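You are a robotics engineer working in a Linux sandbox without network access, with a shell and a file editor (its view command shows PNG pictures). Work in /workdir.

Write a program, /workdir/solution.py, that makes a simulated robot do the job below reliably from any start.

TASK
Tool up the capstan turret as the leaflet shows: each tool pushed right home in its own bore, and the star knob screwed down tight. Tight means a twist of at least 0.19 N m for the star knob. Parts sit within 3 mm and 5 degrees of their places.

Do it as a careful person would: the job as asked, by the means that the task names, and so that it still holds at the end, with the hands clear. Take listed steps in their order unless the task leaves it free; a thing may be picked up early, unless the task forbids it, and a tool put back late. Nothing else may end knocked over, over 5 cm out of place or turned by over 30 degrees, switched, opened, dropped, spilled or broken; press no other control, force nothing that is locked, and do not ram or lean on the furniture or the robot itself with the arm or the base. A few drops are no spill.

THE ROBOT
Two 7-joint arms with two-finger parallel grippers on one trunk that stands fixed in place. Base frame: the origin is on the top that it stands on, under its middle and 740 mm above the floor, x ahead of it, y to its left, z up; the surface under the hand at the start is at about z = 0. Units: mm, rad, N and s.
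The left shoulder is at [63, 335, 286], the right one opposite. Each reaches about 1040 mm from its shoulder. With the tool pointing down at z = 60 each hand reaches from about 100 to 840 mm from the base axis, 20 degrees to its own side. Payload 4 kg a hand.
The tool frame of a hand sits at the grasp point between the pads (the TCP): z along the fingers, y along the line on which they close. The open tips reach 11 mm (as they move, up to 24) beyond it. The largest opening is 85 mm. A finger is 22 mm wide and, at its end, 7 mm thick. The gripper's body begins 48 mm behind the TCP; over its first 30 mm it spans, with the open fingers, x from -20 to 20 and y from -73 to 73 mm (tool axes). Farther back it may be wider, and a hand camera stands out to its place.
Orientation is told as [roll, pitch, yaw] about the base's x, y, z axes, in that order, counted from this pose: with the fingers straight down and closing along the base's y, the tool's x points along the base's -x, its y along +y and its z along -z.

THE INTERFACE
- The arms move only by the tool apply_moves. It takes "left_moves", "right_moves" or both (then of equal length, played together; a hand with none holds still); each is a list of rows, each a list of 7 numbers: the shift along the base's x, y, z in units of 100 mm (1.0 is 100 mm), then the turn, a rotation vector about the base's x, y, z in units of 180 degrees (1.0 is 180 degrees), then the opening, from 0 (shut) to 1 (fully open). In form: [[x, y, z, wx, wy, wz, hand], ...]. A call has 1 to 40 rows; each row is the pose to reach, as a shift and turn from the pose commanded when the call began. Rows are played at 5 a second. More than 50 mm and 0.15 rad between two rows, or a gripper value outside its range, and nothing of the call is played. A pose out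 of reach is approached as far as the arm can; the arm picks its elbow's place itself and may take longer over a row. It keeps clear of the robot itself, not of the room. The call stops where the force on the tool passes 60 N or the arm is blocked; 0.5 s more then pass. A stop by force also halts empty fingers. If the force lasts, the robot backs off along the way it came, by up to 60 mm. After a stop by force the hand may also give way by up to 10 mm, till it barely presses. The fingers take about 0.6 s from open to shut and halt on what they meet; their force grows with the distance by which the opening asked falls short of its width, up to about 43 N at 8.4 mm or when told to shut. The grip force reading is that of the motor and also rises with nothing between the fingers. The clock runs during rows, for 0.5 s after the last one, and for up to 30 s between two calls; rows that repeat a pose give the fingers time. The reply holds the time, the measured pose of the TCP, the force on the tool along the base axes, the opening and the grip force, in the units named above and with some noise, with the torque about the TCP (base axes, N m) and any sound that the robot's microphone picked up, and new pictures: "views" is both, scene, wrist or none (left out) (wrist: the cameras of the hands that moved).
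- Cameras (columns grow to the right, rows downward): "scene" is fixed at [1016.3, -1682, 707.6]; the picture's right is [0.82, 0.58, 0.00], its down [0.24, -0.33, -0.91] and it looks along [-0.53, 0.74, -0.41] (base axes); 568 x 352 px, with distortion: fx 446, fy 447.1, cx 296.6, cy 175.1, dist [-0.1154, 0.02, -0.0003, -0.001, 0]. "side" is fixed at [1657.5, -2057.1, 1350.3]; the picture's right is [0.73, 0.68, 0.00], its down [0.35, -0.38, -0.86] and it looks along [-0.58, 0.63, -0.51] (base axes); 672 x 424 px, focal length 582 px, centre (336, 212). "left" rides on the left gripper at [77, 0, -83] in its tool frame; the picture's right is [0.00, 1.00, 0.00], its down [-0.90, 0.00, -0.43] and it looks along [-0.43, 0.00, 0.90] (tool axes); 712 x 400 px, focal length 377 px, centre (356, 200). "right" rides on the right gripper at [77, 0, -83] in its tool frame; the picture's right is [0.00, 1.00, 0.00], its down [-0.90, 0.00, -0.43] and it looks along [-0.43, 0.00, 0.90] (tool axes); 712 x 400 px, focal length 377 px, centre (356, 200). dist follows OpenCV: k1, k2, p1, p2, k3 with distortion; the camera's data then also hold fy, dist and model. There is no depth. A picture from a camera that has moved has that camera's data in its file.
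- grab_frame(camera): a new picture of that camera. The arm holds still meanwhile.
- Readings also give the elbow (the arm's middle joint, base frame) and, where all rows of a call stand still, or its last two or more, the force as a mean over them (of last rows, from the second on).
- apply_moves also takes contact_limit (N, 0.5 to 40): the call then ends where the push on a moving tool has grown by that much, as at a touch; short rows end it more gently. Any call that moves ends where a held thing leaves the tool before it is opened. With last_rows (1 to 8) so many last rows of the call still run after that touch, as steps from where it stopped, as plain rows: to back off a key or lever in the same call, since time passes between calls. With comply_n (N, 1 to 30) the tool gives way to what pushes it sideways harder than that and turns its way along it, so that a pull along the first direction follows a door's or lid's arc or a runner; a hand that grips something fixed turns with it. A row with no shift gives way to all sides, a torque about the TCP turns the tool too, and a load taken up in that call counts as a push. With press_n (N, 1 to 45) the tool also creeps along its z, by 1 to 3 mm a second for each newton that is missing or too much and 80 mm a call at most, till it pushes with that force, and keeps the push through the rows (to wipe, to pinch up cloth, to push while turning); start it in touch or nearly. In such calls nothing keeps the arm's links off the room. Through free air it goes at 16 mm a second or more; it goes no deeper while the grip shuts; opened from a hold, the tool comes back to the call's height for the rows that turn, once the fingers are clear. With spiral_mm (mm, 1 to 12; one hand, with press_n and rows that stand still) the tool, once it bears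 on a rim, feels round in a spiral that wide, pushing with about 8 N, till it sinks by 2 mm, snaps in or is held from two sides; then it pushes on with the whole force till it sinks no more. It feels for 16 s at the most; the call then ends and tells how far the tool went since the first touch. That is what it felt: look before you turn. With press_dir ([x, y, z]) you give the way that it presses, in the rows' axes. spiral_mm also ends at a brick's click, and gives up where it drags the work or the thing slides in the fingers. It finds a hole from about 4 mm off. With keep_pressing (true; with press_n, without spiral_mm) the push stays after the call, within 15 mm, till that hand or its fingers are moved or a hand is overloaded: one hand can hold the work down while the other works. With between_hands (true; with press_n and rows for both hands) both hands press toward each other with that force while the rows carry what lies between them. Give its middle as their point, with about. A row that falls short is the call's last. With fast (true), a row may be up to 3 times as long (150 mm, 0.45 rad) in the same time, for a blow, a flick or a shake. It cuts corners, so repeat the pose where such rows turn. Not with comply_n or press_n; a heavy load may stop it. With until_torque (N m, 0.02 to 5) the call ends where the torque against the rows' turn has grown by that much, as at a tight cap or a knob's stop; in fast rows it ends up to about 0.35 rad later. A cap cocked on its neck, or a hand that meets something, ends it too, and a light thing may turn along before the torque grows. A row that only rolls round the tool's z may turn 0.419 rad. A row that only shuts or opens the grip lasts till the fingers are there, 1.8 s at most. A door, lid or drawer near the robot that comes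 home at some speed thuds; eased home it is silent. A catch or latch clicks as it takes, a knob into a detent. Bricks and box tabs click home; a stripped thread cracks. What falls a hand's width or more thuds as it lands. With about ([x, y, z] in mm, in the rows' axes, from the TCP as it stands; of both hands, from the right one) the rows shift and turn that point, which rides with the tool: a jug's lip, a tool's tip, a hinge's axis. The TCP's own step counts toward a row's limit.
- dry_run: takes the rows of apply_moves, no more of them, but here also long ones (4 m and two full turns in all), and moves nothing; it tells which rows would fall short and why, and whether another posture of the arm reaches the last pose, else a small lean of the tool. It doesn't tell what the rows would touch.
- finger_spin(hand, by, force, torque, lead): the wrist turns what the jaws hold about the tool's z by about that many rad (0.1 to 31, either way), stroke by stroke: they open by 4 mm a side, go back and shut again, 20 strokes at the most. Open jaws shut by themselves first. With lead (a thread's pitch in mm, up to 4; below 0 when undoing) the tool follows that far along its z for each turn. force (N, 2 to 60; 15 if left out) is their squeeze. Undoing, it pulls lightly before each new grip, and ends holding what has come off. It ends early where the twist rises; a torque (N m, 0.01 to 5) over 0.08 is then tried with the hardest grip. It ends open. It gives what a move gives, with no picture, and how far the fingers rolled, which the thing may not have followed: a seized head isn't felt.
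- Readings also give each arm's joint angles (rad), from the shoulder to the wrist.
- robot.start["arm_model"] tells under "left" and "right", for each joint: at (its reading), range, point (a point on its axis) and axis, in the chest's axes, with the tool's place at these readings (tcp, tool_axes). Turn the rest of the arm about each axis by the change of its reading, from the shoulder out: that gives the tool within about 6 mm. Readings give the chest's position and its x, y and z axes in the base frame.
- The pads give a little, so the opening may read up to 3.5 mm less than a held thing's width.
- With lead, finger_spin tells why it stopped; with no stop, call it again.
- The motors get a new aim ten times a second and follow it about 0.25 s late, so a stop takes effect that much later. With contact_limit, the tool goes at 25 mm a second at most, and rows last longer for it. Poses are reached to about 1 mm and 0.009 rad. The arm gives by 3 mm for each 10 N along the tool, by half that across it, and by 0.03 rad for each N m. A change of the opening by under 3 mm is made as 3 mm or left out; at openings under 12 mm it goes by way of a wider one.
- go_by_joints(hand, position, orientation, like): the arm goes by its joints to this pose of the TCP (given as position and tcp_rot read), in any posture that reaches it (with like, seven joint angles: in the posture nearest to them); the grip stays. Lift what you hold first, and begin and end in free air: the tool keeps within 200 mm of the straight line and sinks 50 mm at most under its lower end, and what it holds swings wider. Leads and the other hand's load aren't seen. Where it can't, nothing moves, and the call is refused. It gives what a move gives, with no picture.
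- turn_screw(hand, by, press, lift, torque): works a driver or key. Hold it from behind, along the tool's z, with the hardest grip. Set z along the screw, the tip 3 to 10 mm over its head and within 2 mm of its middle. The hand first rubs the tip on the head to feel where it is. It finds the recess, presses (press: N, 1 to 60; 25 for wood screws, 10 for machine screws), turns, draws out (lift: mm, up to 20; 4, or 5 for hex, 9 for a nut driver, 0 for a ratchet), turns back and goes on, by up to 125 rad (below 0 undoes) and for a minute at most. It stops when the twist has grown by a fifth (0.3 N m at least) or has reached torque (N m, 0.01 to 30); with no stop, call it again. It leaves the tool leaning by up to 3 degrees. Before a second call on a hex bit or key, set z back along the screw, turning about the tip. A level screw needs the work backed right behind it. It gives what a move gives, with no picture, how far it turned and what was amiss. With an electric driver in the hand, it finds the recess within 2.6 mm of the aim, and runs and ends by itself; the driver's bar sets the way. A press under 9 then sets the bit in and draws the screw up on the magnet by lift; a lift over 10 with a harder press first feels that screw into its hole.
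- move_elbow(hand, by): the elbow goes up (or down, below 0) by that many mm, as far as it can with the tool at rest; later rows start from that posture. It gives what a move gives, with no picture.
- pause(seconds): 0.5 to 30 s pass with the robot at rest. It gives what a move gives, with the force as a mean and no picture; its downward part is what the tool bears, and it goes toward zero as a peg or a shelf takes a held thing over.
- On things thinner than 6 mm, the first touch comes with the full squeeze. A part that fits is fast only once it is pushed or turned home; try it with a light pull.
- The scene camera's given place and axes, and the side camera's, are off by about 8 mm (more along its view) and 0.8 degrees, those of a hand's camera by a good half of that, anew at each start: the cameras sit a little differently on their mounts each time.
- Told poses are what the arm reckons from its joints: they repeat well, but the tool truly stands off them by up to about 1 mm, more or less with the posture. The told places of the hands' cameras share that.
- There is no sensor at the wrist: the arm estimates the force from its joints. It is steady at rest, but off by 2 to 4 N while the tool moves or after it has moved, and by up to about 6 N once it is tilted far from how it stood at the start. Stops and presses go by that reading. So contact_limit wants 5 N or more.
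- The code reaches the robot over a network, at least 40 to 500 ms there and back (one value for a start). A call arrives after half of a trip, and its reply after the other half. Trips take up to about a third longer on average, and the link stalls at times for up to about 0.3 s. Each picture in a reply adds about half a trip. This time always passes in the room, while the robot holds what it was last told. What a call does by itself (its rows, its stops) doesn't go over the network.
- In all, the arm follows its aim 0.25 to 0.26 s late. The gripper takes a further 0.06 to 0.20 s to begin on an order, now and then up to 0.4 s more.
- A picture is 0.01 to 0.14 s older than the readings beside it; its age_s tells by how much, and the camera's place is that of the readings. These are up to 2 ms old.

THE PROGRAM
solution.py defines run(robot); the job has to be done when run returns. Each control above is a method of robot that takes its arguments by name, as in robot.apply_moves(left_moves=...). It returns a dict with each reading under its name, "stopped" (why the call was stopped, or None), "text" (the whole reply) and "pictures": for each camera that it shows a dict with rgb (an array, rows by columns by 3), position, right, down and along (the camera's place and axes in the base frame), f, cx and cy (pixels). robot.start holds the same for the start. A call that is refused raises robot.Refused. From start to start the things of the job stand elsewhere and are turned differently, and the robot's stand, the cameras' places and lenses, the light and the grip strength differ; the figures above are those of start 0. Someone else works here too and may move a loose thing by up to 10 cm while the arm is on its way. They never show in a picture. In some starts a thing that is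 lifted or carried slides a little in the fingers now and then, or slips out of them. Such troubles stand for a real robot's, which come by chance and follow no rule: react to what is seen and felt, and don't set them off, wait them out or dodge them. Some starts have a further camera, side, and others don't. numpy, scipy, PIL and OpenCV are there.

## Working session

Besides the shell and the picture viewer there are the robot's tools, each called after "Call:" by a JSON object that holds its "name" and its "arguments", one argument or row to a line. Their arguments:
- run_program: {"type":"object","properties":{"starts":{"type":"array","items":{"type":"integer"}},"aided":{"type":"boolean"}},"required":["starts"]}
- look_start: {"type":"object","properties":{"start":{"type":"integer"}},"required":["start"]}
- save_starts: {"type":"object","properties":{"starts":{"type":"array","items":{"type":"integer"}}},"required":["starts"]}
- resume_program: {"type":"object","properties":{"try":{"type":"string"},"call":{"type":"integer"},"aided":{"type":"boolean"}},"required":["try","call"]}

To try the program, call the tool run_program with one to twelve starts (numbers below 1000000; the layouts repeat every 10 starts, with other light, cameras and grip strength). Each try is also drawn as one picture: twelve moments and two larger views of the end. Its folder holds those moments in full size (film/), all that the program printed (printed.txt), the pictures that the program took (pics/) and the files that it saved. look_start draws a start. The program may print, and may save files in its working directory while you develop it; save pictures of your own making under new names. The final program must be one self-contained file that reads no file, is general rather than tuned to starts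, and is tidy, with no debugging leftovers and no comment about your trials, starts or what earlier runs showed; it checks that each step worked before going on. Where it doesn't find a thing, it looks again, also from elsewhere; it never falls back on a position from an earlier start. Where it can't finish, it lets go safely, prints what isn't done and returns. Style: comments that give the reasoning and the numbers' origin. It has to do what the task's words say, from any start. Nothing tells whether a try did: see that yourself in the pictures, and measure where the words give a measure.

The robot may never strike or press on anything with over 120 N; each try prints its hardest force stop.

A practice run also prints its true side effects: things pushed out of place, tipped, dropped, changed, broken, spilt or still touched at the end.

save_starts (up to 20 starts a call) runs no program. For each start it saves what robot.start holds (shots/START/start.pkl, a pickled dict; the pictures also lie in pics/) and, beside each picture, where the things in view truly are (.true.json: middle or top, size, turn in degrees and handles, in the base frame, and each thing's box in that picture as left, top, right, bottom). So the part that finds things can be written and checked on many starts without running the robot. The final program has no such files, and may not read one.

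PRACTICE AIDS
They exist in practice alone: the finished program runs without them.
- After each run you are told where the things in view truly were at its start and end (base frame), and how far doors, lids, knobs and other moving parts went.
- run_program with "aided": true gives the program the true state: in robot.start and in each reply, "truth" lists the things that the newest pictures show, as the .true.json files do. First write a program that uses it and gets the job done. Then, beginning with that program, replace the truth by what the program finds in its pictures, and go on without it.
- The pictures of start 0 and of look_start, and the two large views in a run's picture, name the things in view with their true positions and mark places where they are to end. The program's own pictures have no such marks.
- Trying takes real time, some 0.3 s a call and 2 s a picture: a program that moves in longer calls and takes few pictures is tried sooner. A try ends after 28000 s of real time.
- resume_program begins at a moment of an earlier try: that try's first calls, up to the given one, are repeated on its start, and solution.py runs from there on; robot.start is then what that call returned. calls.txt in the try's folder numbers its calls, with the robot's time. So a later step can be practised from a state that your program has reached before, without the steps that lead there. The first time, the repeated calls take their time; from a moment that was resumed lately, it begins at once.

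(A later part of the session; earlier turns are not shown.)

```bash
cd /workdir; ls; wc -l src/*; cat build.py; cat src/a_head.py src/b_kin.py
```

```text
build.py
c1.py
cal1.py
cal2.py
dev_collect.py
dv.py
ed.py
ex1.py
ex2.py
ex3.py
ex4.py
ex5.py
ex6.py
lib0.py
m1.py
m2.py
mont.py
p1.py
pics
pmont.py
runs
shots
solution.py
src
start0
t_kin.py
tmp
truth0.py
v1.py
v2.py
v3.py
v4.py
v5.py
v6.py
v7.py
v8.py
vis0.py
  151 src/a_head.py
   87 src/b_kin.py
  130 src/c_world.py
  150 src/d_hand.py
  151 src/e_camera.py
  318 src/f_vision.py
  220 src/g_scout.py
  140 src/h_plan.py
 1347 total
import sys,glob
parts=[open(f).read() for f in sorted(glob.glob('/workdir/src/[a-z]_*.py'))]
extra=[open(f).read() for f in sys.argv[1:]]
open('/workdir/solution.py','w').write((''.join(parts)+'\n\n'.join(extra)).rstrip()+'\n')
"""Tool up the capstan turret: six tools into their bores, then the star knob.

Units are mm, rad and N, in the robot's base frame unless said otherwise.
"""
from collections import namedtuple
from functools import cached_property

import cv2
import numpy as np
from scipy.spatial.transform import Rotation

X, Y, Z = np.eye(3)

# ------------------------------------------------------------------ the parts
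# All sizes are measured on the parts in close, calibrated pictures.

TURRET, KNOB, BOARD, LEAFLET = "turret", "star knob", "board", "leaflet"

# The turret's frame: origin on the bench under the stud, x along the slide
# toward its brass plate.
HEX_FLAT, HEX_TOP = 50.0, 88.0  # half across the flats, and its height
HEX_EDGE = (49.7, 87.6)  # the same for the chamfered edge that shows in pictures
BORE_Z, STUD_R, STUD_TOP = 64.0, 6.0, 98.0
SLIDE = (-79.6, 129.2, 57.5, 25.0)  # from x, to x, half width, top
PLATE = (70.5, 125.9, 33.5, 29.5)
THREAD_PITCH = 2.0

# A tool is turned about one axis. s runs along it from the shoulder (the face
# that meets the turret) toward the working end; all have the same shank and,
# just behind the shoulder, a coloured band that stands a little proud.
SHANK_LENGTH, SHANK_R, BAND, BAND_PROUD = 28.0, 7.9, (3.0, 15.2), 0.4
Tool = namedtuple("Tool", "bore colour radius body nose")
# bore: its number on the turret, as the leaflet has it. body: where the plain
# cylinder ends. nose: the pieces beyond that, as (s from, r from, s to, r to).
KNURLER = "knurling head"
TOOLS = {
    "stock stop": Tool(1, "red", 12.7, 40, [(40, 5.6, 54, 5.6), (54, 8.9, 62, 8.9)]),
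    "countersink": Tool(2, "yellow", 13.5, 34, [(34, 4.7, 42, 4.7), (44, 10.5, 58, 1)]),
    "drill chuck": Tool(3, "blue", 16.5, 36, [(36, 15.7, 50, 6.7), (50, 2.7, 62, 1)]),
    "tap holder": Tool(4, "green", 14.5, 38, [(38, 9.3, 46, 9.3), (46, 3, 74, 3)]),
    KNURLER: Tool(5, "orange", 18.6, 31.7, []),
    "die holder": Tool(6, "white", 20.5, 30, [(30, 11.9, 34, 11.9)]),
}
# The knurler's two wheels sit at +-y of its frame; the leaflet shows them level.
WHEEL, WHEEL_OFFSET = (34.4, 7.0, 42.9, 7.0), 11.0

# The knob's frame: origin under its hub, z up, x through a hollow of the star.
KNOB_TOP, STAR_FOOT, HUB_R, STAR_FLATS = 26.0, 10.0, 12.0, 45.0
# The star's radius waves six times round. Its side bulges as half an ellipse
# (out, up) about its middle height; its flat top is a little smaller.
STAR_MEAN, STAR_WAVE, STAR_MIDDLE, STAR_SIDE, STAR_TOP_SHARE = 23.3, 1.7, 18.0, (3.7, 8.0), 0.88
STAR_R = STAR_MEAN + STAR_WAVE

BOARD_HALF, BOARD_TOP = (110.0, 140.0), 12.0
LEAFLET_HALF, LEAFLET_FOOT, LEAFLET_TOP, LEAFLET_LEAN = 210.0, 5.5, 265.0, 0.53


class Trouble(Exception):
    """A step did not work; the text says why."""


# ------------------------------------------------------------------- geometry

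def unit(v):
    v = np.asarray(v, float)
    return v / np.linalg.norm(v, axis=-1, keepdims=True)


def turn(vector):
    """Rotation matrices for rotation vectors of any leading shape."""
    vector = np.asarray(vector, float)
    flat = Rotation.from_rotvec(vector.reshape(-1, 3)).as_matrix()
    return flat.reshape(vector.shape[:-1] + (3, 3))


def about(axis, angle):
    """Rotation matrices about a unit axis, for angles of any shape."""
    k = np.cross(np.eye(3), axis)
    angle = np.asarray(angle, float)[..., None, None]
    return np.eye(3) + np.sin(angle) * k + (1 - np.cos(angle)) * (k @ k)


def heading(angle):
    """Level unit vectors at these angles from the x axis."""
    angle = np.asarray(angle, float)
    return np.stack([np.cos(angle), np.sin(angle), 0 * angle], -1)


def wrap(angle, period=2 * np.pi):
    return (angle + period / 2) % period - period / 2


def pose(position=(0, 0, 0), axes=np.eye(3)):
    """4 x 4 transforms from positions and axes (either may be a batch)."""
    position, axes = np.asarray(position, float), np.asarray(axes, float)
    shape = np.broadcast_shapes(position.shape[:-1], axes.shape[:-2])
    t = np.zeros(shape + (4, 4))
    t[..., :3, :3], t[..., :3, 3], t[..., 3, 3] = axes, position, 1
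    return t


def inverse(t):
    back = np.swapaxes(t[..., :3, :3], -1, -2)
    return pose(-(back @ t[..., :3, 3:])[..., 0], back)


def shifted(t, by):
    return pose(t[..., :3, 3] + by, t[..., :3, :3])


def nudged(t, by):
    """A frame shifted and turned a little along and about its own axes."""
    return t @ pose(by[:3], turn(by[3:]))


def grid(xs, ys, zs):
    return np.stack(np.meshgrid(xs, ys, zs), -1).reshape(-1, 3).astype(float)


def place(t, points):
    """Points (n x 3) given in the frames t, in the frame that t is given in."""
    return points @ np.swapaxes(t[..., :3, :3], -1, -2) + t[..., None, :3, 3]


def difference(a, b):
    """The shift and the rotation vector that lead from pose a to pose b."""
    spin = Rotation.from_matrix(b[:3, :3] @ a[:3, :3].T).as_rotvec()
    return b[:3, 3] - a[:3, 3], spin


def between(a, b, step, angle):
    """Poses on the straight way from a to b, no farther apart than given."""
    shift, spin = difference(a, b)
    n = int(max(np.linalg.norm(shift) / step, np.linalg.norm(spin) / angle)) + 1
    t = np.arange(1, n + 1)[:, None] / n
    return pose(a[:3, 3] + t * shift, turn(t * spin) @ a[:3, :3])


def along(origin, axis):
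    """The frame of a lying tool: x along its axis, y level."""
    side = unit(np.cross(Z, axis))
    return pose(origin, np.stack([unit(axis), side, np.cross(unit(axis), side)], -1))


def seat(turret, name):
    """The frame of this tool when it is home. The bores count clockwise, and
    bore 5 looks along the slide, toward the plate."""
    angle = (5 - TOOLS[name].bore) * np.pi / 3
    return turret @ pose(HEX_FLAT * heading(angle) + BORE_Z * Z, about(Z, angle))


# ----------------------------------------------------------------- kinematics

FINGERS_DOWN = np.diag([-1.0, 1.0, -1.0])  # the tool's axes at orientation zero
LENS = pose([77, 0, -83], np.stack([Y, -0.9023 * X - 0.4311 * Z, -0.4311 * X + 0.9023 * Z], -1))


class Kinematics:
    """One arm, from robot.start["arm_model"]: a ball shoulder, an elbow and a
    ball wrist, but for offsets of a few mm between the links."""

    SWIVELS = np.radians([0, -15, 15, -30, 30, -50, 50])  # 0: elbow straight up
    LIMIT_MARGIN = np.array([0.15, 0.15, 0.15, 0.04, 0.15, 0.08, 0.2])

    def __init__(self, model, chest):
        # Undo the readings: at all joints zero the arm stands straight up.
        t, points, axes = pose(chest), [], []
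        for point, axis, angle in zip(np.array(model["point"]), unit(model["axis"]), model["at"]):
            points.append(place(t, point[None])[0])
            axes.append(t[:3, :3] @ axis)
            back = about(axis, -angle)
            t = t @ pose(point - back @ point, back)
        tcp = t @ pose(model["tcp"], Rotation.from_matrix(np.transpose(model["tool_axes"])).as_matrix())
        side = unit(axes[1] * [1, 1, 0])
        self.axes = np.stack([np.cross(side, Z), side, Z], -1)
        self.signs = np.sign([a @ (side if i % 2 else Z) for i, a in enumerate(axes)])
        self.foot = points[0]
        self.links = np.diff(points + [tcp[:3, 3]], axis=0) @ self.axes
        self.tool = self.axes.T @ tcp[:3, :3]
        self.shoulder = np.array([*points[0][:2], points[1][2]])
        self.upper, self.fore, self.wrist = self.links[1:].reshape(3, 2, 3)[..., 2].sum(1)
        self.low, self.high = np.transpose(model["range"])

    def forward(self, q):
        """The tool's poses and the places of the seven joints."""
        axes, points = self.axes, [np.broadcast_to(self.foot, np.shape(q)[:-1] + (3,))]
        for i, angle in enumerate(np.moveaxis(q * self.signs, -1, 0)):
            axes = axes @ about(Y if i % 2 else Z, angle)
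            points.append(points[-1] + axes @ self.links[i])
        return pose(points[-1], axes @ self.tool), np.stack(points[:-1], -2)

    def _ideal(self, position, axes, swivel):
        """Closed-form angles of the arm without its offsets, and whether it reaches."""
        to_wrist = (position - self.wrist * axes[..., 2] - self.shoulder) @ self.axes
        reach, line = np.linalg.norm(to_wrist, axis=-1), unit(to_wrist)
        cos_elbow = (reach ** 2 - self.upper ** 2 - self.fore ** 2) / (2 * self.upper * self.fore)
        elbow = np.arccos(np.clip(cos_elbow, -1, 1))
        rise = np.arctan2(self.fore * np.sin(elbow), self.upper + self.fore * np.cos(elbow))[..., None]
        up = unit(Z - line * line[..., 2:])
        out = up * np.cos(swivel)[..., None] + np.cross(line, up) * np.sin(swivel)[..., None]
        upper, hinge = line * np.cos(rise) + out * np.sin(rise), np.cross(out, line)
        arm = np.stack([np.cross(hinge, upper), hinge, upper], -1)
        hand = np.swapaxes(arm @ about(Y, elbow), -1, -2) @ self.axes.T @ axes @ self.tool.T

        def euler(m):
            return [np.arctan2(m[..., 1, 2], m[..., 0, 2]), np.arccos(np.clip(m[..., 2, 2], -1, 1)),
                    np.arctan2(m[..., 2, 1], -m[..., 2, 0])]

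        angles = np.stack(euler(arm) + [elbow] + euler(hand), -1)
        # A ball joint has two solutions: take the one that twists its link least.
        for first, twist in ((0, 2), (4, 4)):
            other = angles[..., first:first + 3] * [1, -1, 1] + [np.pi, 0, np.pi]
            flip = np.abs(angles[..., twist, None]) > np.pi / 2
            angles[..., first:first + 3] = np.where(flip, wrap(other), angles[..., first:first + 3])
        return angles * self.signs, cos_elbow < 0.97  # not quite stretched

    def postures(self, poses):
        """For each pose and swivel: the joint angles, and a cost that grows
        toward the joints' ends and is infinite where the pose isn't reached."""
        wanted, axes = poses[..., None, :3, 3], poses[..., None, :3, :3]
        aim = wanted + np.zeros((len(self.SWIVELS), 3))
        for _ in range(3):  # aim off by what the offsets add
            q, reached = self._ideal(aim, axes, self.SWIVELS)
            miss = wanted - self.forward(q)[0][..., :3, 3]
            aim = aim + miss
        room = np.minimum(q - self.low, self.high - q) - self.LIMIT_MARGIN
        cost = (np.clip(1 - room / 0.35, 0, 1) ** 2).sum(-1) + self.SWIVELS ** 2
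        fine = reached & (room > 0).all(-1) & (np.linalg.norm(miss, axis=-1) < 6)
        return q, np.where(fine, cost, np.inf)

    def follow(self, paths):
        """As postures, for paths (..., steps, 4, 4) that are to be followed
        with one swivel and without a jump of any joint."""
        q, cost = self.postures(paths)
        jumps = (np.abs(np.diff(q, axis=-3)) > 1.3).any((-1, -3))
        return np.swapaxes(q, -2, -3), np.where(jumps, np.inf, cost.max(-2))
```

```bash
cd /workdir; cat src/c_world.py src/d_hand.py
```

```text
# ------------------------------------------------------------------ obstacles
# What stands still is made of boxes and rods, what moves of balls (x, y, z, r).

class Box:
    def __init__(self, frame, low, high):
        self.frame = frame @ pose((np.array(low) + high) / 2)
        self.half = (np.array(high, float) - low) / 2
        self.centre = self.frame[:3, 3]
        self.tall = self.centre[2] + np.abs(self.frame[2, :3]) @ self.half > 200

    def distance(self, points):
        d = np.abs((points - self.centre) @ self.frame[:3, :3]) - self.half
        return np.linalg.norm(np.maximum(d, 0), axis=-1) + np.minimum(d.max(-1), 0)


class Rod:
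    def __init__(self, a, b, radius):
        self.centre, self.axis = np.add(a, b) / 2, unit(np.subtract(b, a))
        self.half, self.radius = np.linalg.norm(np.subtract(b, a)) / 2, radius
        self.tall = max(a[2], b[2]) > 200

    def distance(self, points):
        v = points - self.centre
        s = v @ self.axis
        off = np.sqrt(np.maximum((v * v).sum(-1) - s * s, 0)) - self.radius
        end = np.abs(s) - self.half
        return np.hypot(np.maximum(off, 0), np.maximum(end, 0)) + np.minimum(np.maximum(off, end), 0)


def clearance(solids, frames, balls, enough=40.0):
    """For each frame, the least gap between the balls that ride with it and
    the solids. Gaps beyond `enough` aren't told apart."""
    points = place(frames, balls[:, :3])
    flat = points.reshape(-1, *points.shape[-2:])
    middle = flat.mean(1)
    extent = (np.linalg.norm(flat[0] - middle[0], axis=1) + balls[:, 3]).max()
    gap = np.full(len(flat), enough)
    for solid in solids:
        near = solid.distance(middle) < extent + enough
        if near.any():
            gap[near] = np.minimum(gap[near], (solid.distance(flat[near]) - balls[:, 3]).min(-1))
    return gap.reshape(points.shape[:-2])


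def finger_tip(width):
    """How far the tips reach beyond the TCP: 11 mm open and 24 mm shut, on the
    arc of the fingers' 57 mm links."""
    return 24 - 0.93 * (57 - np.sqrt(57 ** 2 - (width / 2 - 5) ** 2))


def hand_balls(width):
    """The hand at this opening, in its tool frame, as measured in pictures
    that the other hand took of it."""
    tip, balls = finger_tip(width), []
    for side in (-1, 1):
        # The pads are 22 x 38 mm and 7 mm thick; 8 mm up, their backs begin.
        for back, thick in ((1, 7), (5, 7), (10, 13), (17, 13), (24, 14), (31, 14), (38, 15)):
            balls += [(x, side * (width / 2 + y), tip - back, 1)
                      for x in (-10, -5, 0, 5, 10) for y in (1, thick - 1)]
        knuckle = np.array([width / 2 + 21, tip - 48])
        elbow = np.array([56 + 0.1 * width, -66 - 0.22 * width])
        for y, z in [*np.linspace(knuckle, elbow, 4), (width / 2 + 6, tip - 52)]:
            balls += [(x, side * y, z, 10) for x in (-8, 8)]
        balls += [(0, side * 22, -72, 22), (79, side * 9, -100, 20), (62, side * 25, -152, 24)]
    balls += [(0, 0, z, 40) for z in (-125, -160, -200, -240)]
    balls += [(-43, 0, -96, 20), (-43, 0, -112, 20), (52, 0, -117, 12)]
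    return np.array(balls, float)


def profile(name):
    """All pieces of a tool as (s from, r from, s to, r to)."""
    tool = TOOLS[name]
    wheels = [(32, 18, 46, 18)] if name == KNURLER else []
    return [(-SHANK_LENGTH, SHANK_R, 0, SHANK_R), (0, tool.radius, tool.body, tool.radius),
            *tool.nose, *wheels]


def part_solids(name, frame):
    if name == KNOB:
        return [Rod(*place(frame, np.outer(z, Z)), r)
                for z, r in (((0, STAR_FOOT), HUB_R), ((STAR_FOOT, KNOB_TOP), STAR_R))]
    return [Rod(*place(frame, np.outer((s0, s1), X)), max(r0, r1)) for s0, r0, s1, r1 in profile(name)]


def part_balls(name):
    """A carried part in its own frame: rings of points round its pieces."""
    ring = heading(np.arange(12) * np.pi / 6)
    if name == KNOB:
        points = [ring * r + z * Z for z, r in ((0, HUB_R), (STAR_FOOT, STAR_R), (KNOB_TOP, STAR_R))]
    else:
        points = [np.roll(ring, 1, axis=1) * r + s * X for s0, r0, s1, r1 in profile(name)
                  for s, r in np.linspace((s0, r0), (s1, r1), 3)]
    return np.pad(np.vstack(points), ((0, 0), (0, 1)))


def carried(balls, frame):
    """Balls of a part that sits at this frame in the hand, in the tool frame."""
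    return np.column_stack([place(frame, balls[:, :3]), balls[:, 3]])


def turret_solids(turret):
    corner = HEX_FLAT * np.tan(np.pi / 6)
    solids = [Box(turret @ pose(axes=about(Z, k * np.pi / 3)),
                  (-HEX_FLAT, -corner, 0), (HEX_FLAT, corner, HEX_TOP)) for k in range(3)]
    solids += [Box(turret, (x0, -half, 0), (x1, half, top)) for x0, x1, half, top in (SLIDE, PLATE)]
    return solids + [Rod(*place(turret, np.outer((HEX_TOP, STUD_TOP), Z)), STUD_R)]


def leaflet_solid(leaflet):
    """The leaflet's frame is at the middle of its foot, x toward the reader."""
    slant = LEAFLET_TOP / np.cos(LEAFLET_LEAN)
    return Box(leaflet @ pose(LEAFLET_FOOT * Z, about(Y, -LEAFLET_LEAN)),
               (-150, -LEAFLET_HALF, -50), (0, LEAFLET_HALF, slant))


BENCH = Box(pose(), (-2000, -2000, -500), (2000, 2000, 0))
# The robot's own camera mast, and all behind it that no link needs to go into.
TRUNK = [Rod((0, 0, 0), (0, 0, 75), 50), Box(pose(), (-115, -30, 70), (80, 30, 110)),
         Rod((-25, 0, 150), (-170, 0, 1000), 55), Box(pose(), (-600, -2000, 0), (-230, 2000, 2000))]
LINK_R = 48.0


def arm_balls(joints):
    """Balls along upper arm and forearm, from the places of the joints."""
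    t = np.linspace(0, 1, 7)[:, None]
    links = [joints[..., a, None, :] * (1 - t) + joints[..., b, None, :] * t
             for a, b in ((2, 3), (3, 5), (5, 6))]
    return np.concatenate(links, -2)


# --------------------------------------------------------------------- motion

OPEN = 85.0


class Arm:
    """One arm with its hand: what it was told, what it reads, and its moves."""

    def __init__(self, robot, side):
        self.robot, self.side, self.reply = robot, side, robot.start
        self.model = Kinematics(robot.start["arm_model"][side], robot.start["chest position"])
        self.column = Rod(self.model.shoulder * [1, 1, 0], self.model.shoulder + 50 * Z, LINK_R)
        self.aim, self.opening = self.pose, min(self.width, OPEN)

    def reading(self, name):
        return np.array(self.reply[f"{self.side}_{name}"], float)

    @property
    def pose(self):
        spin = Rotation.from_euler("xyz", self.reading("tcp_rot")).as_matrix()
        return pose(self.reading("position"), spin @ FINGERS_DOWN)

    @property
    def joints(self):
        return self.reading("joint angles")

    @property
    def width(self):
        return float(self.reading("grip_width"))

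    def solids(self):
        """This arm as an obstacle to the other one."""
        tcp, joints = self.model.forward(self.joints)
        tip = place(tcp, 24 * Z[None])[0]
        return [self.column, Rod(joints[1], joints[3], LINK_R), Rod(joints[3], joints[5], LINK_R),
                Rod(joints[5], tip, 100)]

    def rows(self, poses):
        rows = []
        for t in poses:
            shift, spin = difference(self.aim, t)
            rows.append([*(shift / 100).tolist(), *(spin / np.pi).tolist(), float(self.opening / OPEN)])
        return rows

    def call(self, control, **arguments):
        """Use a control after which the arm's own command is not known."""
        self.reply = getattr(self.robot, control)(**arguments)
        self.aim = self.pose
        return self.reply

    def reaches(self, goal):
        rows = self.rows(between(self.aim, goal, 25, 0.12))
        return "would fall short" not in self.robot.dry_run(**{self.side + "_moves": rows})["text"]

    def move(self, goal, step=25.0, rest=0, **options):
        """Go straight to a pose, `step` mm to a row, and stay `rest` rows.
        Returns why the arm stopped early, if it did."""
        poses = list(between(self.aim, goal, step, min(0.12, step / 100))) + [goal] * rest
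        for first in range(0, len(poses), 40):
            part = poses[first:first + 40]
            self.call("apply_moves", **{self.side + "_moves": self.rows(part)}, **options)
            if self.reply["stopped"] or "press_n" in options:
                return self.reply["stopped"]
            self.aim = part[-1]
        return None

    def reach(self, goal, step=25.0):
        """A move through free air that has to arrive."""
        stopped = self.move(goal, step)
        shift, spin = difference(self.pose, goal)
        if stopped or np.linalg.norm(shift) > 5 or np.linalg.norm(spin) > 0.04:
            self.aim = self.pose
            raise Trouble(f"the hand did not get where it should ({stopped or 'out of reach'})")

    def settle(self, goal):
        """Reach a pose, then take out what the readings show to be left."""
        for _ in range(3):
            self.reach(goal)
            self.aim = self.pose
            shift, spin = difference(self.aim, goal)
            if np.linalg.norm(shift) < 0.3 and np.linalg.norm(spin) < 0.003:
                break

    def grip(self, opening):
        self.opening = float(np.clip(opening, 0, OPEN))
        self.move(self.aim)

    def _gap(self, a, b, solids, balls):
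        """The least gap along the straight way between two postures."""
        q = np.linspace(a, b, int(np.abs(b - a).max() / 0.06) + 2)
        tcp, joints = self.model.forward(q)
        links = min(solid.distance(arm_balls(joints)).min() for solid in solids) - LINK_R
        return min(links, clearance(solids + [self.column], tcp, balls).min())

    def route(self, goal, solids, balls):
        """Postures that lead to the goal, straight if that is clear, else over
        postures in the free space before the shoulder."""
        start = self.joints
        # The ends themselves may lie closer to things than the way should.
        need = min(25.0, *(self._gap(q, q, solids, balls) - 6 for q in (start, goal)))
        if self._gap(start, goal, solids, balls) >= need:
            return [goal]
        for share in (0.35, 0.7, 1.0):
            # Joints 2 to 6 of a hand that hangs 400 mm out and 330 mm up.
            raised = np.array([0, 0.27, 0, 1.5, 0, 1.37, 0]) * self.model.signs
            blend = np.array([0, 1, 1, 1, 1, 1, 0]) * share
            a, b = (q + blend * (raised - q) for q in (start, goal))
            for way in ([(a + b) / 2], [a, b]):
                way = [start, *way, goal]
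                if all(self._gap(p, q, solids, balls) >= need for p, q in zip(way, way[1:])):
                    return way[1:]
        return None

    def travel(self, posture, goal, solids, balls):
        """Go to the pose `goal` in this posture, in short legs that keep the arm
        close to the way that was checked. False where there is no way."""
        route, way = self.route(posture, solids, balls), [self.joints]
        for q in route or []:
            legs = int(np.abs((q - way[-1]) / [0.8, 0.5, 0.8, 0.8, 1.0, 1.0, 3.2]).max()) + 1
            way += list(np.linspace(way[-1], q, legs + 1)[1:])
        for q in way[1:]:
            t = goal if q is way[-1] else self.model.forward(q)[0]
            angles = Rotation.from_matrix(t[:3, :3] @ FINGERS_DOWN).as_euler("xyz")
            try:
                self.call("go_by_joints", hand=self.side, position=t[:3, 3].tolist(),
                          orientation=angles.tolist(), like=q.tolist())
            except self.robot.Refused:  # the robot is warier of itself than this model
                return False
            if self.reply["stopped"]:
                raise Trouble(f"the arm stopped on its way ({self.reply['stopped']})")
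        return route is not None

    def rate(self, paths, solids, balls, need):
        """For paths of poses (n, steps, 4, 4): a cost, infinite where the arm
        can't follow or comes within `need` mm of a solid, and the first posture."""
        q, cost = self.model.follow(paths)
        tall = [solid for solid in solids if solid.tall]
        some = np.flatnonzero(np.isfinite(cost).any(1))
        if len(some):
            gap = clearance(solids + [self.column], paths[some], balls).min(1)
            cost[some] += np.where(gap >= need, 12 / (np.maximum(gap, need) + 4), np.inf)[:, None]
        fine = np.isfinite(cost)
        if fine.any():
            links = arm_balls(self.model.forward(q[fine][:, [0, -1]])[1])
            gap = np.min([solid.distance(links).min((-1, -2)) for solid in tall], 0) - LINK_R
            cost[fine] += np.where(gap > 10, 12 / np.maximum(gap, 10), np.inf)
        best = np.arange(len(cost)), cost.argmin(1)
        return cost[best], q[best][:, 0]
```

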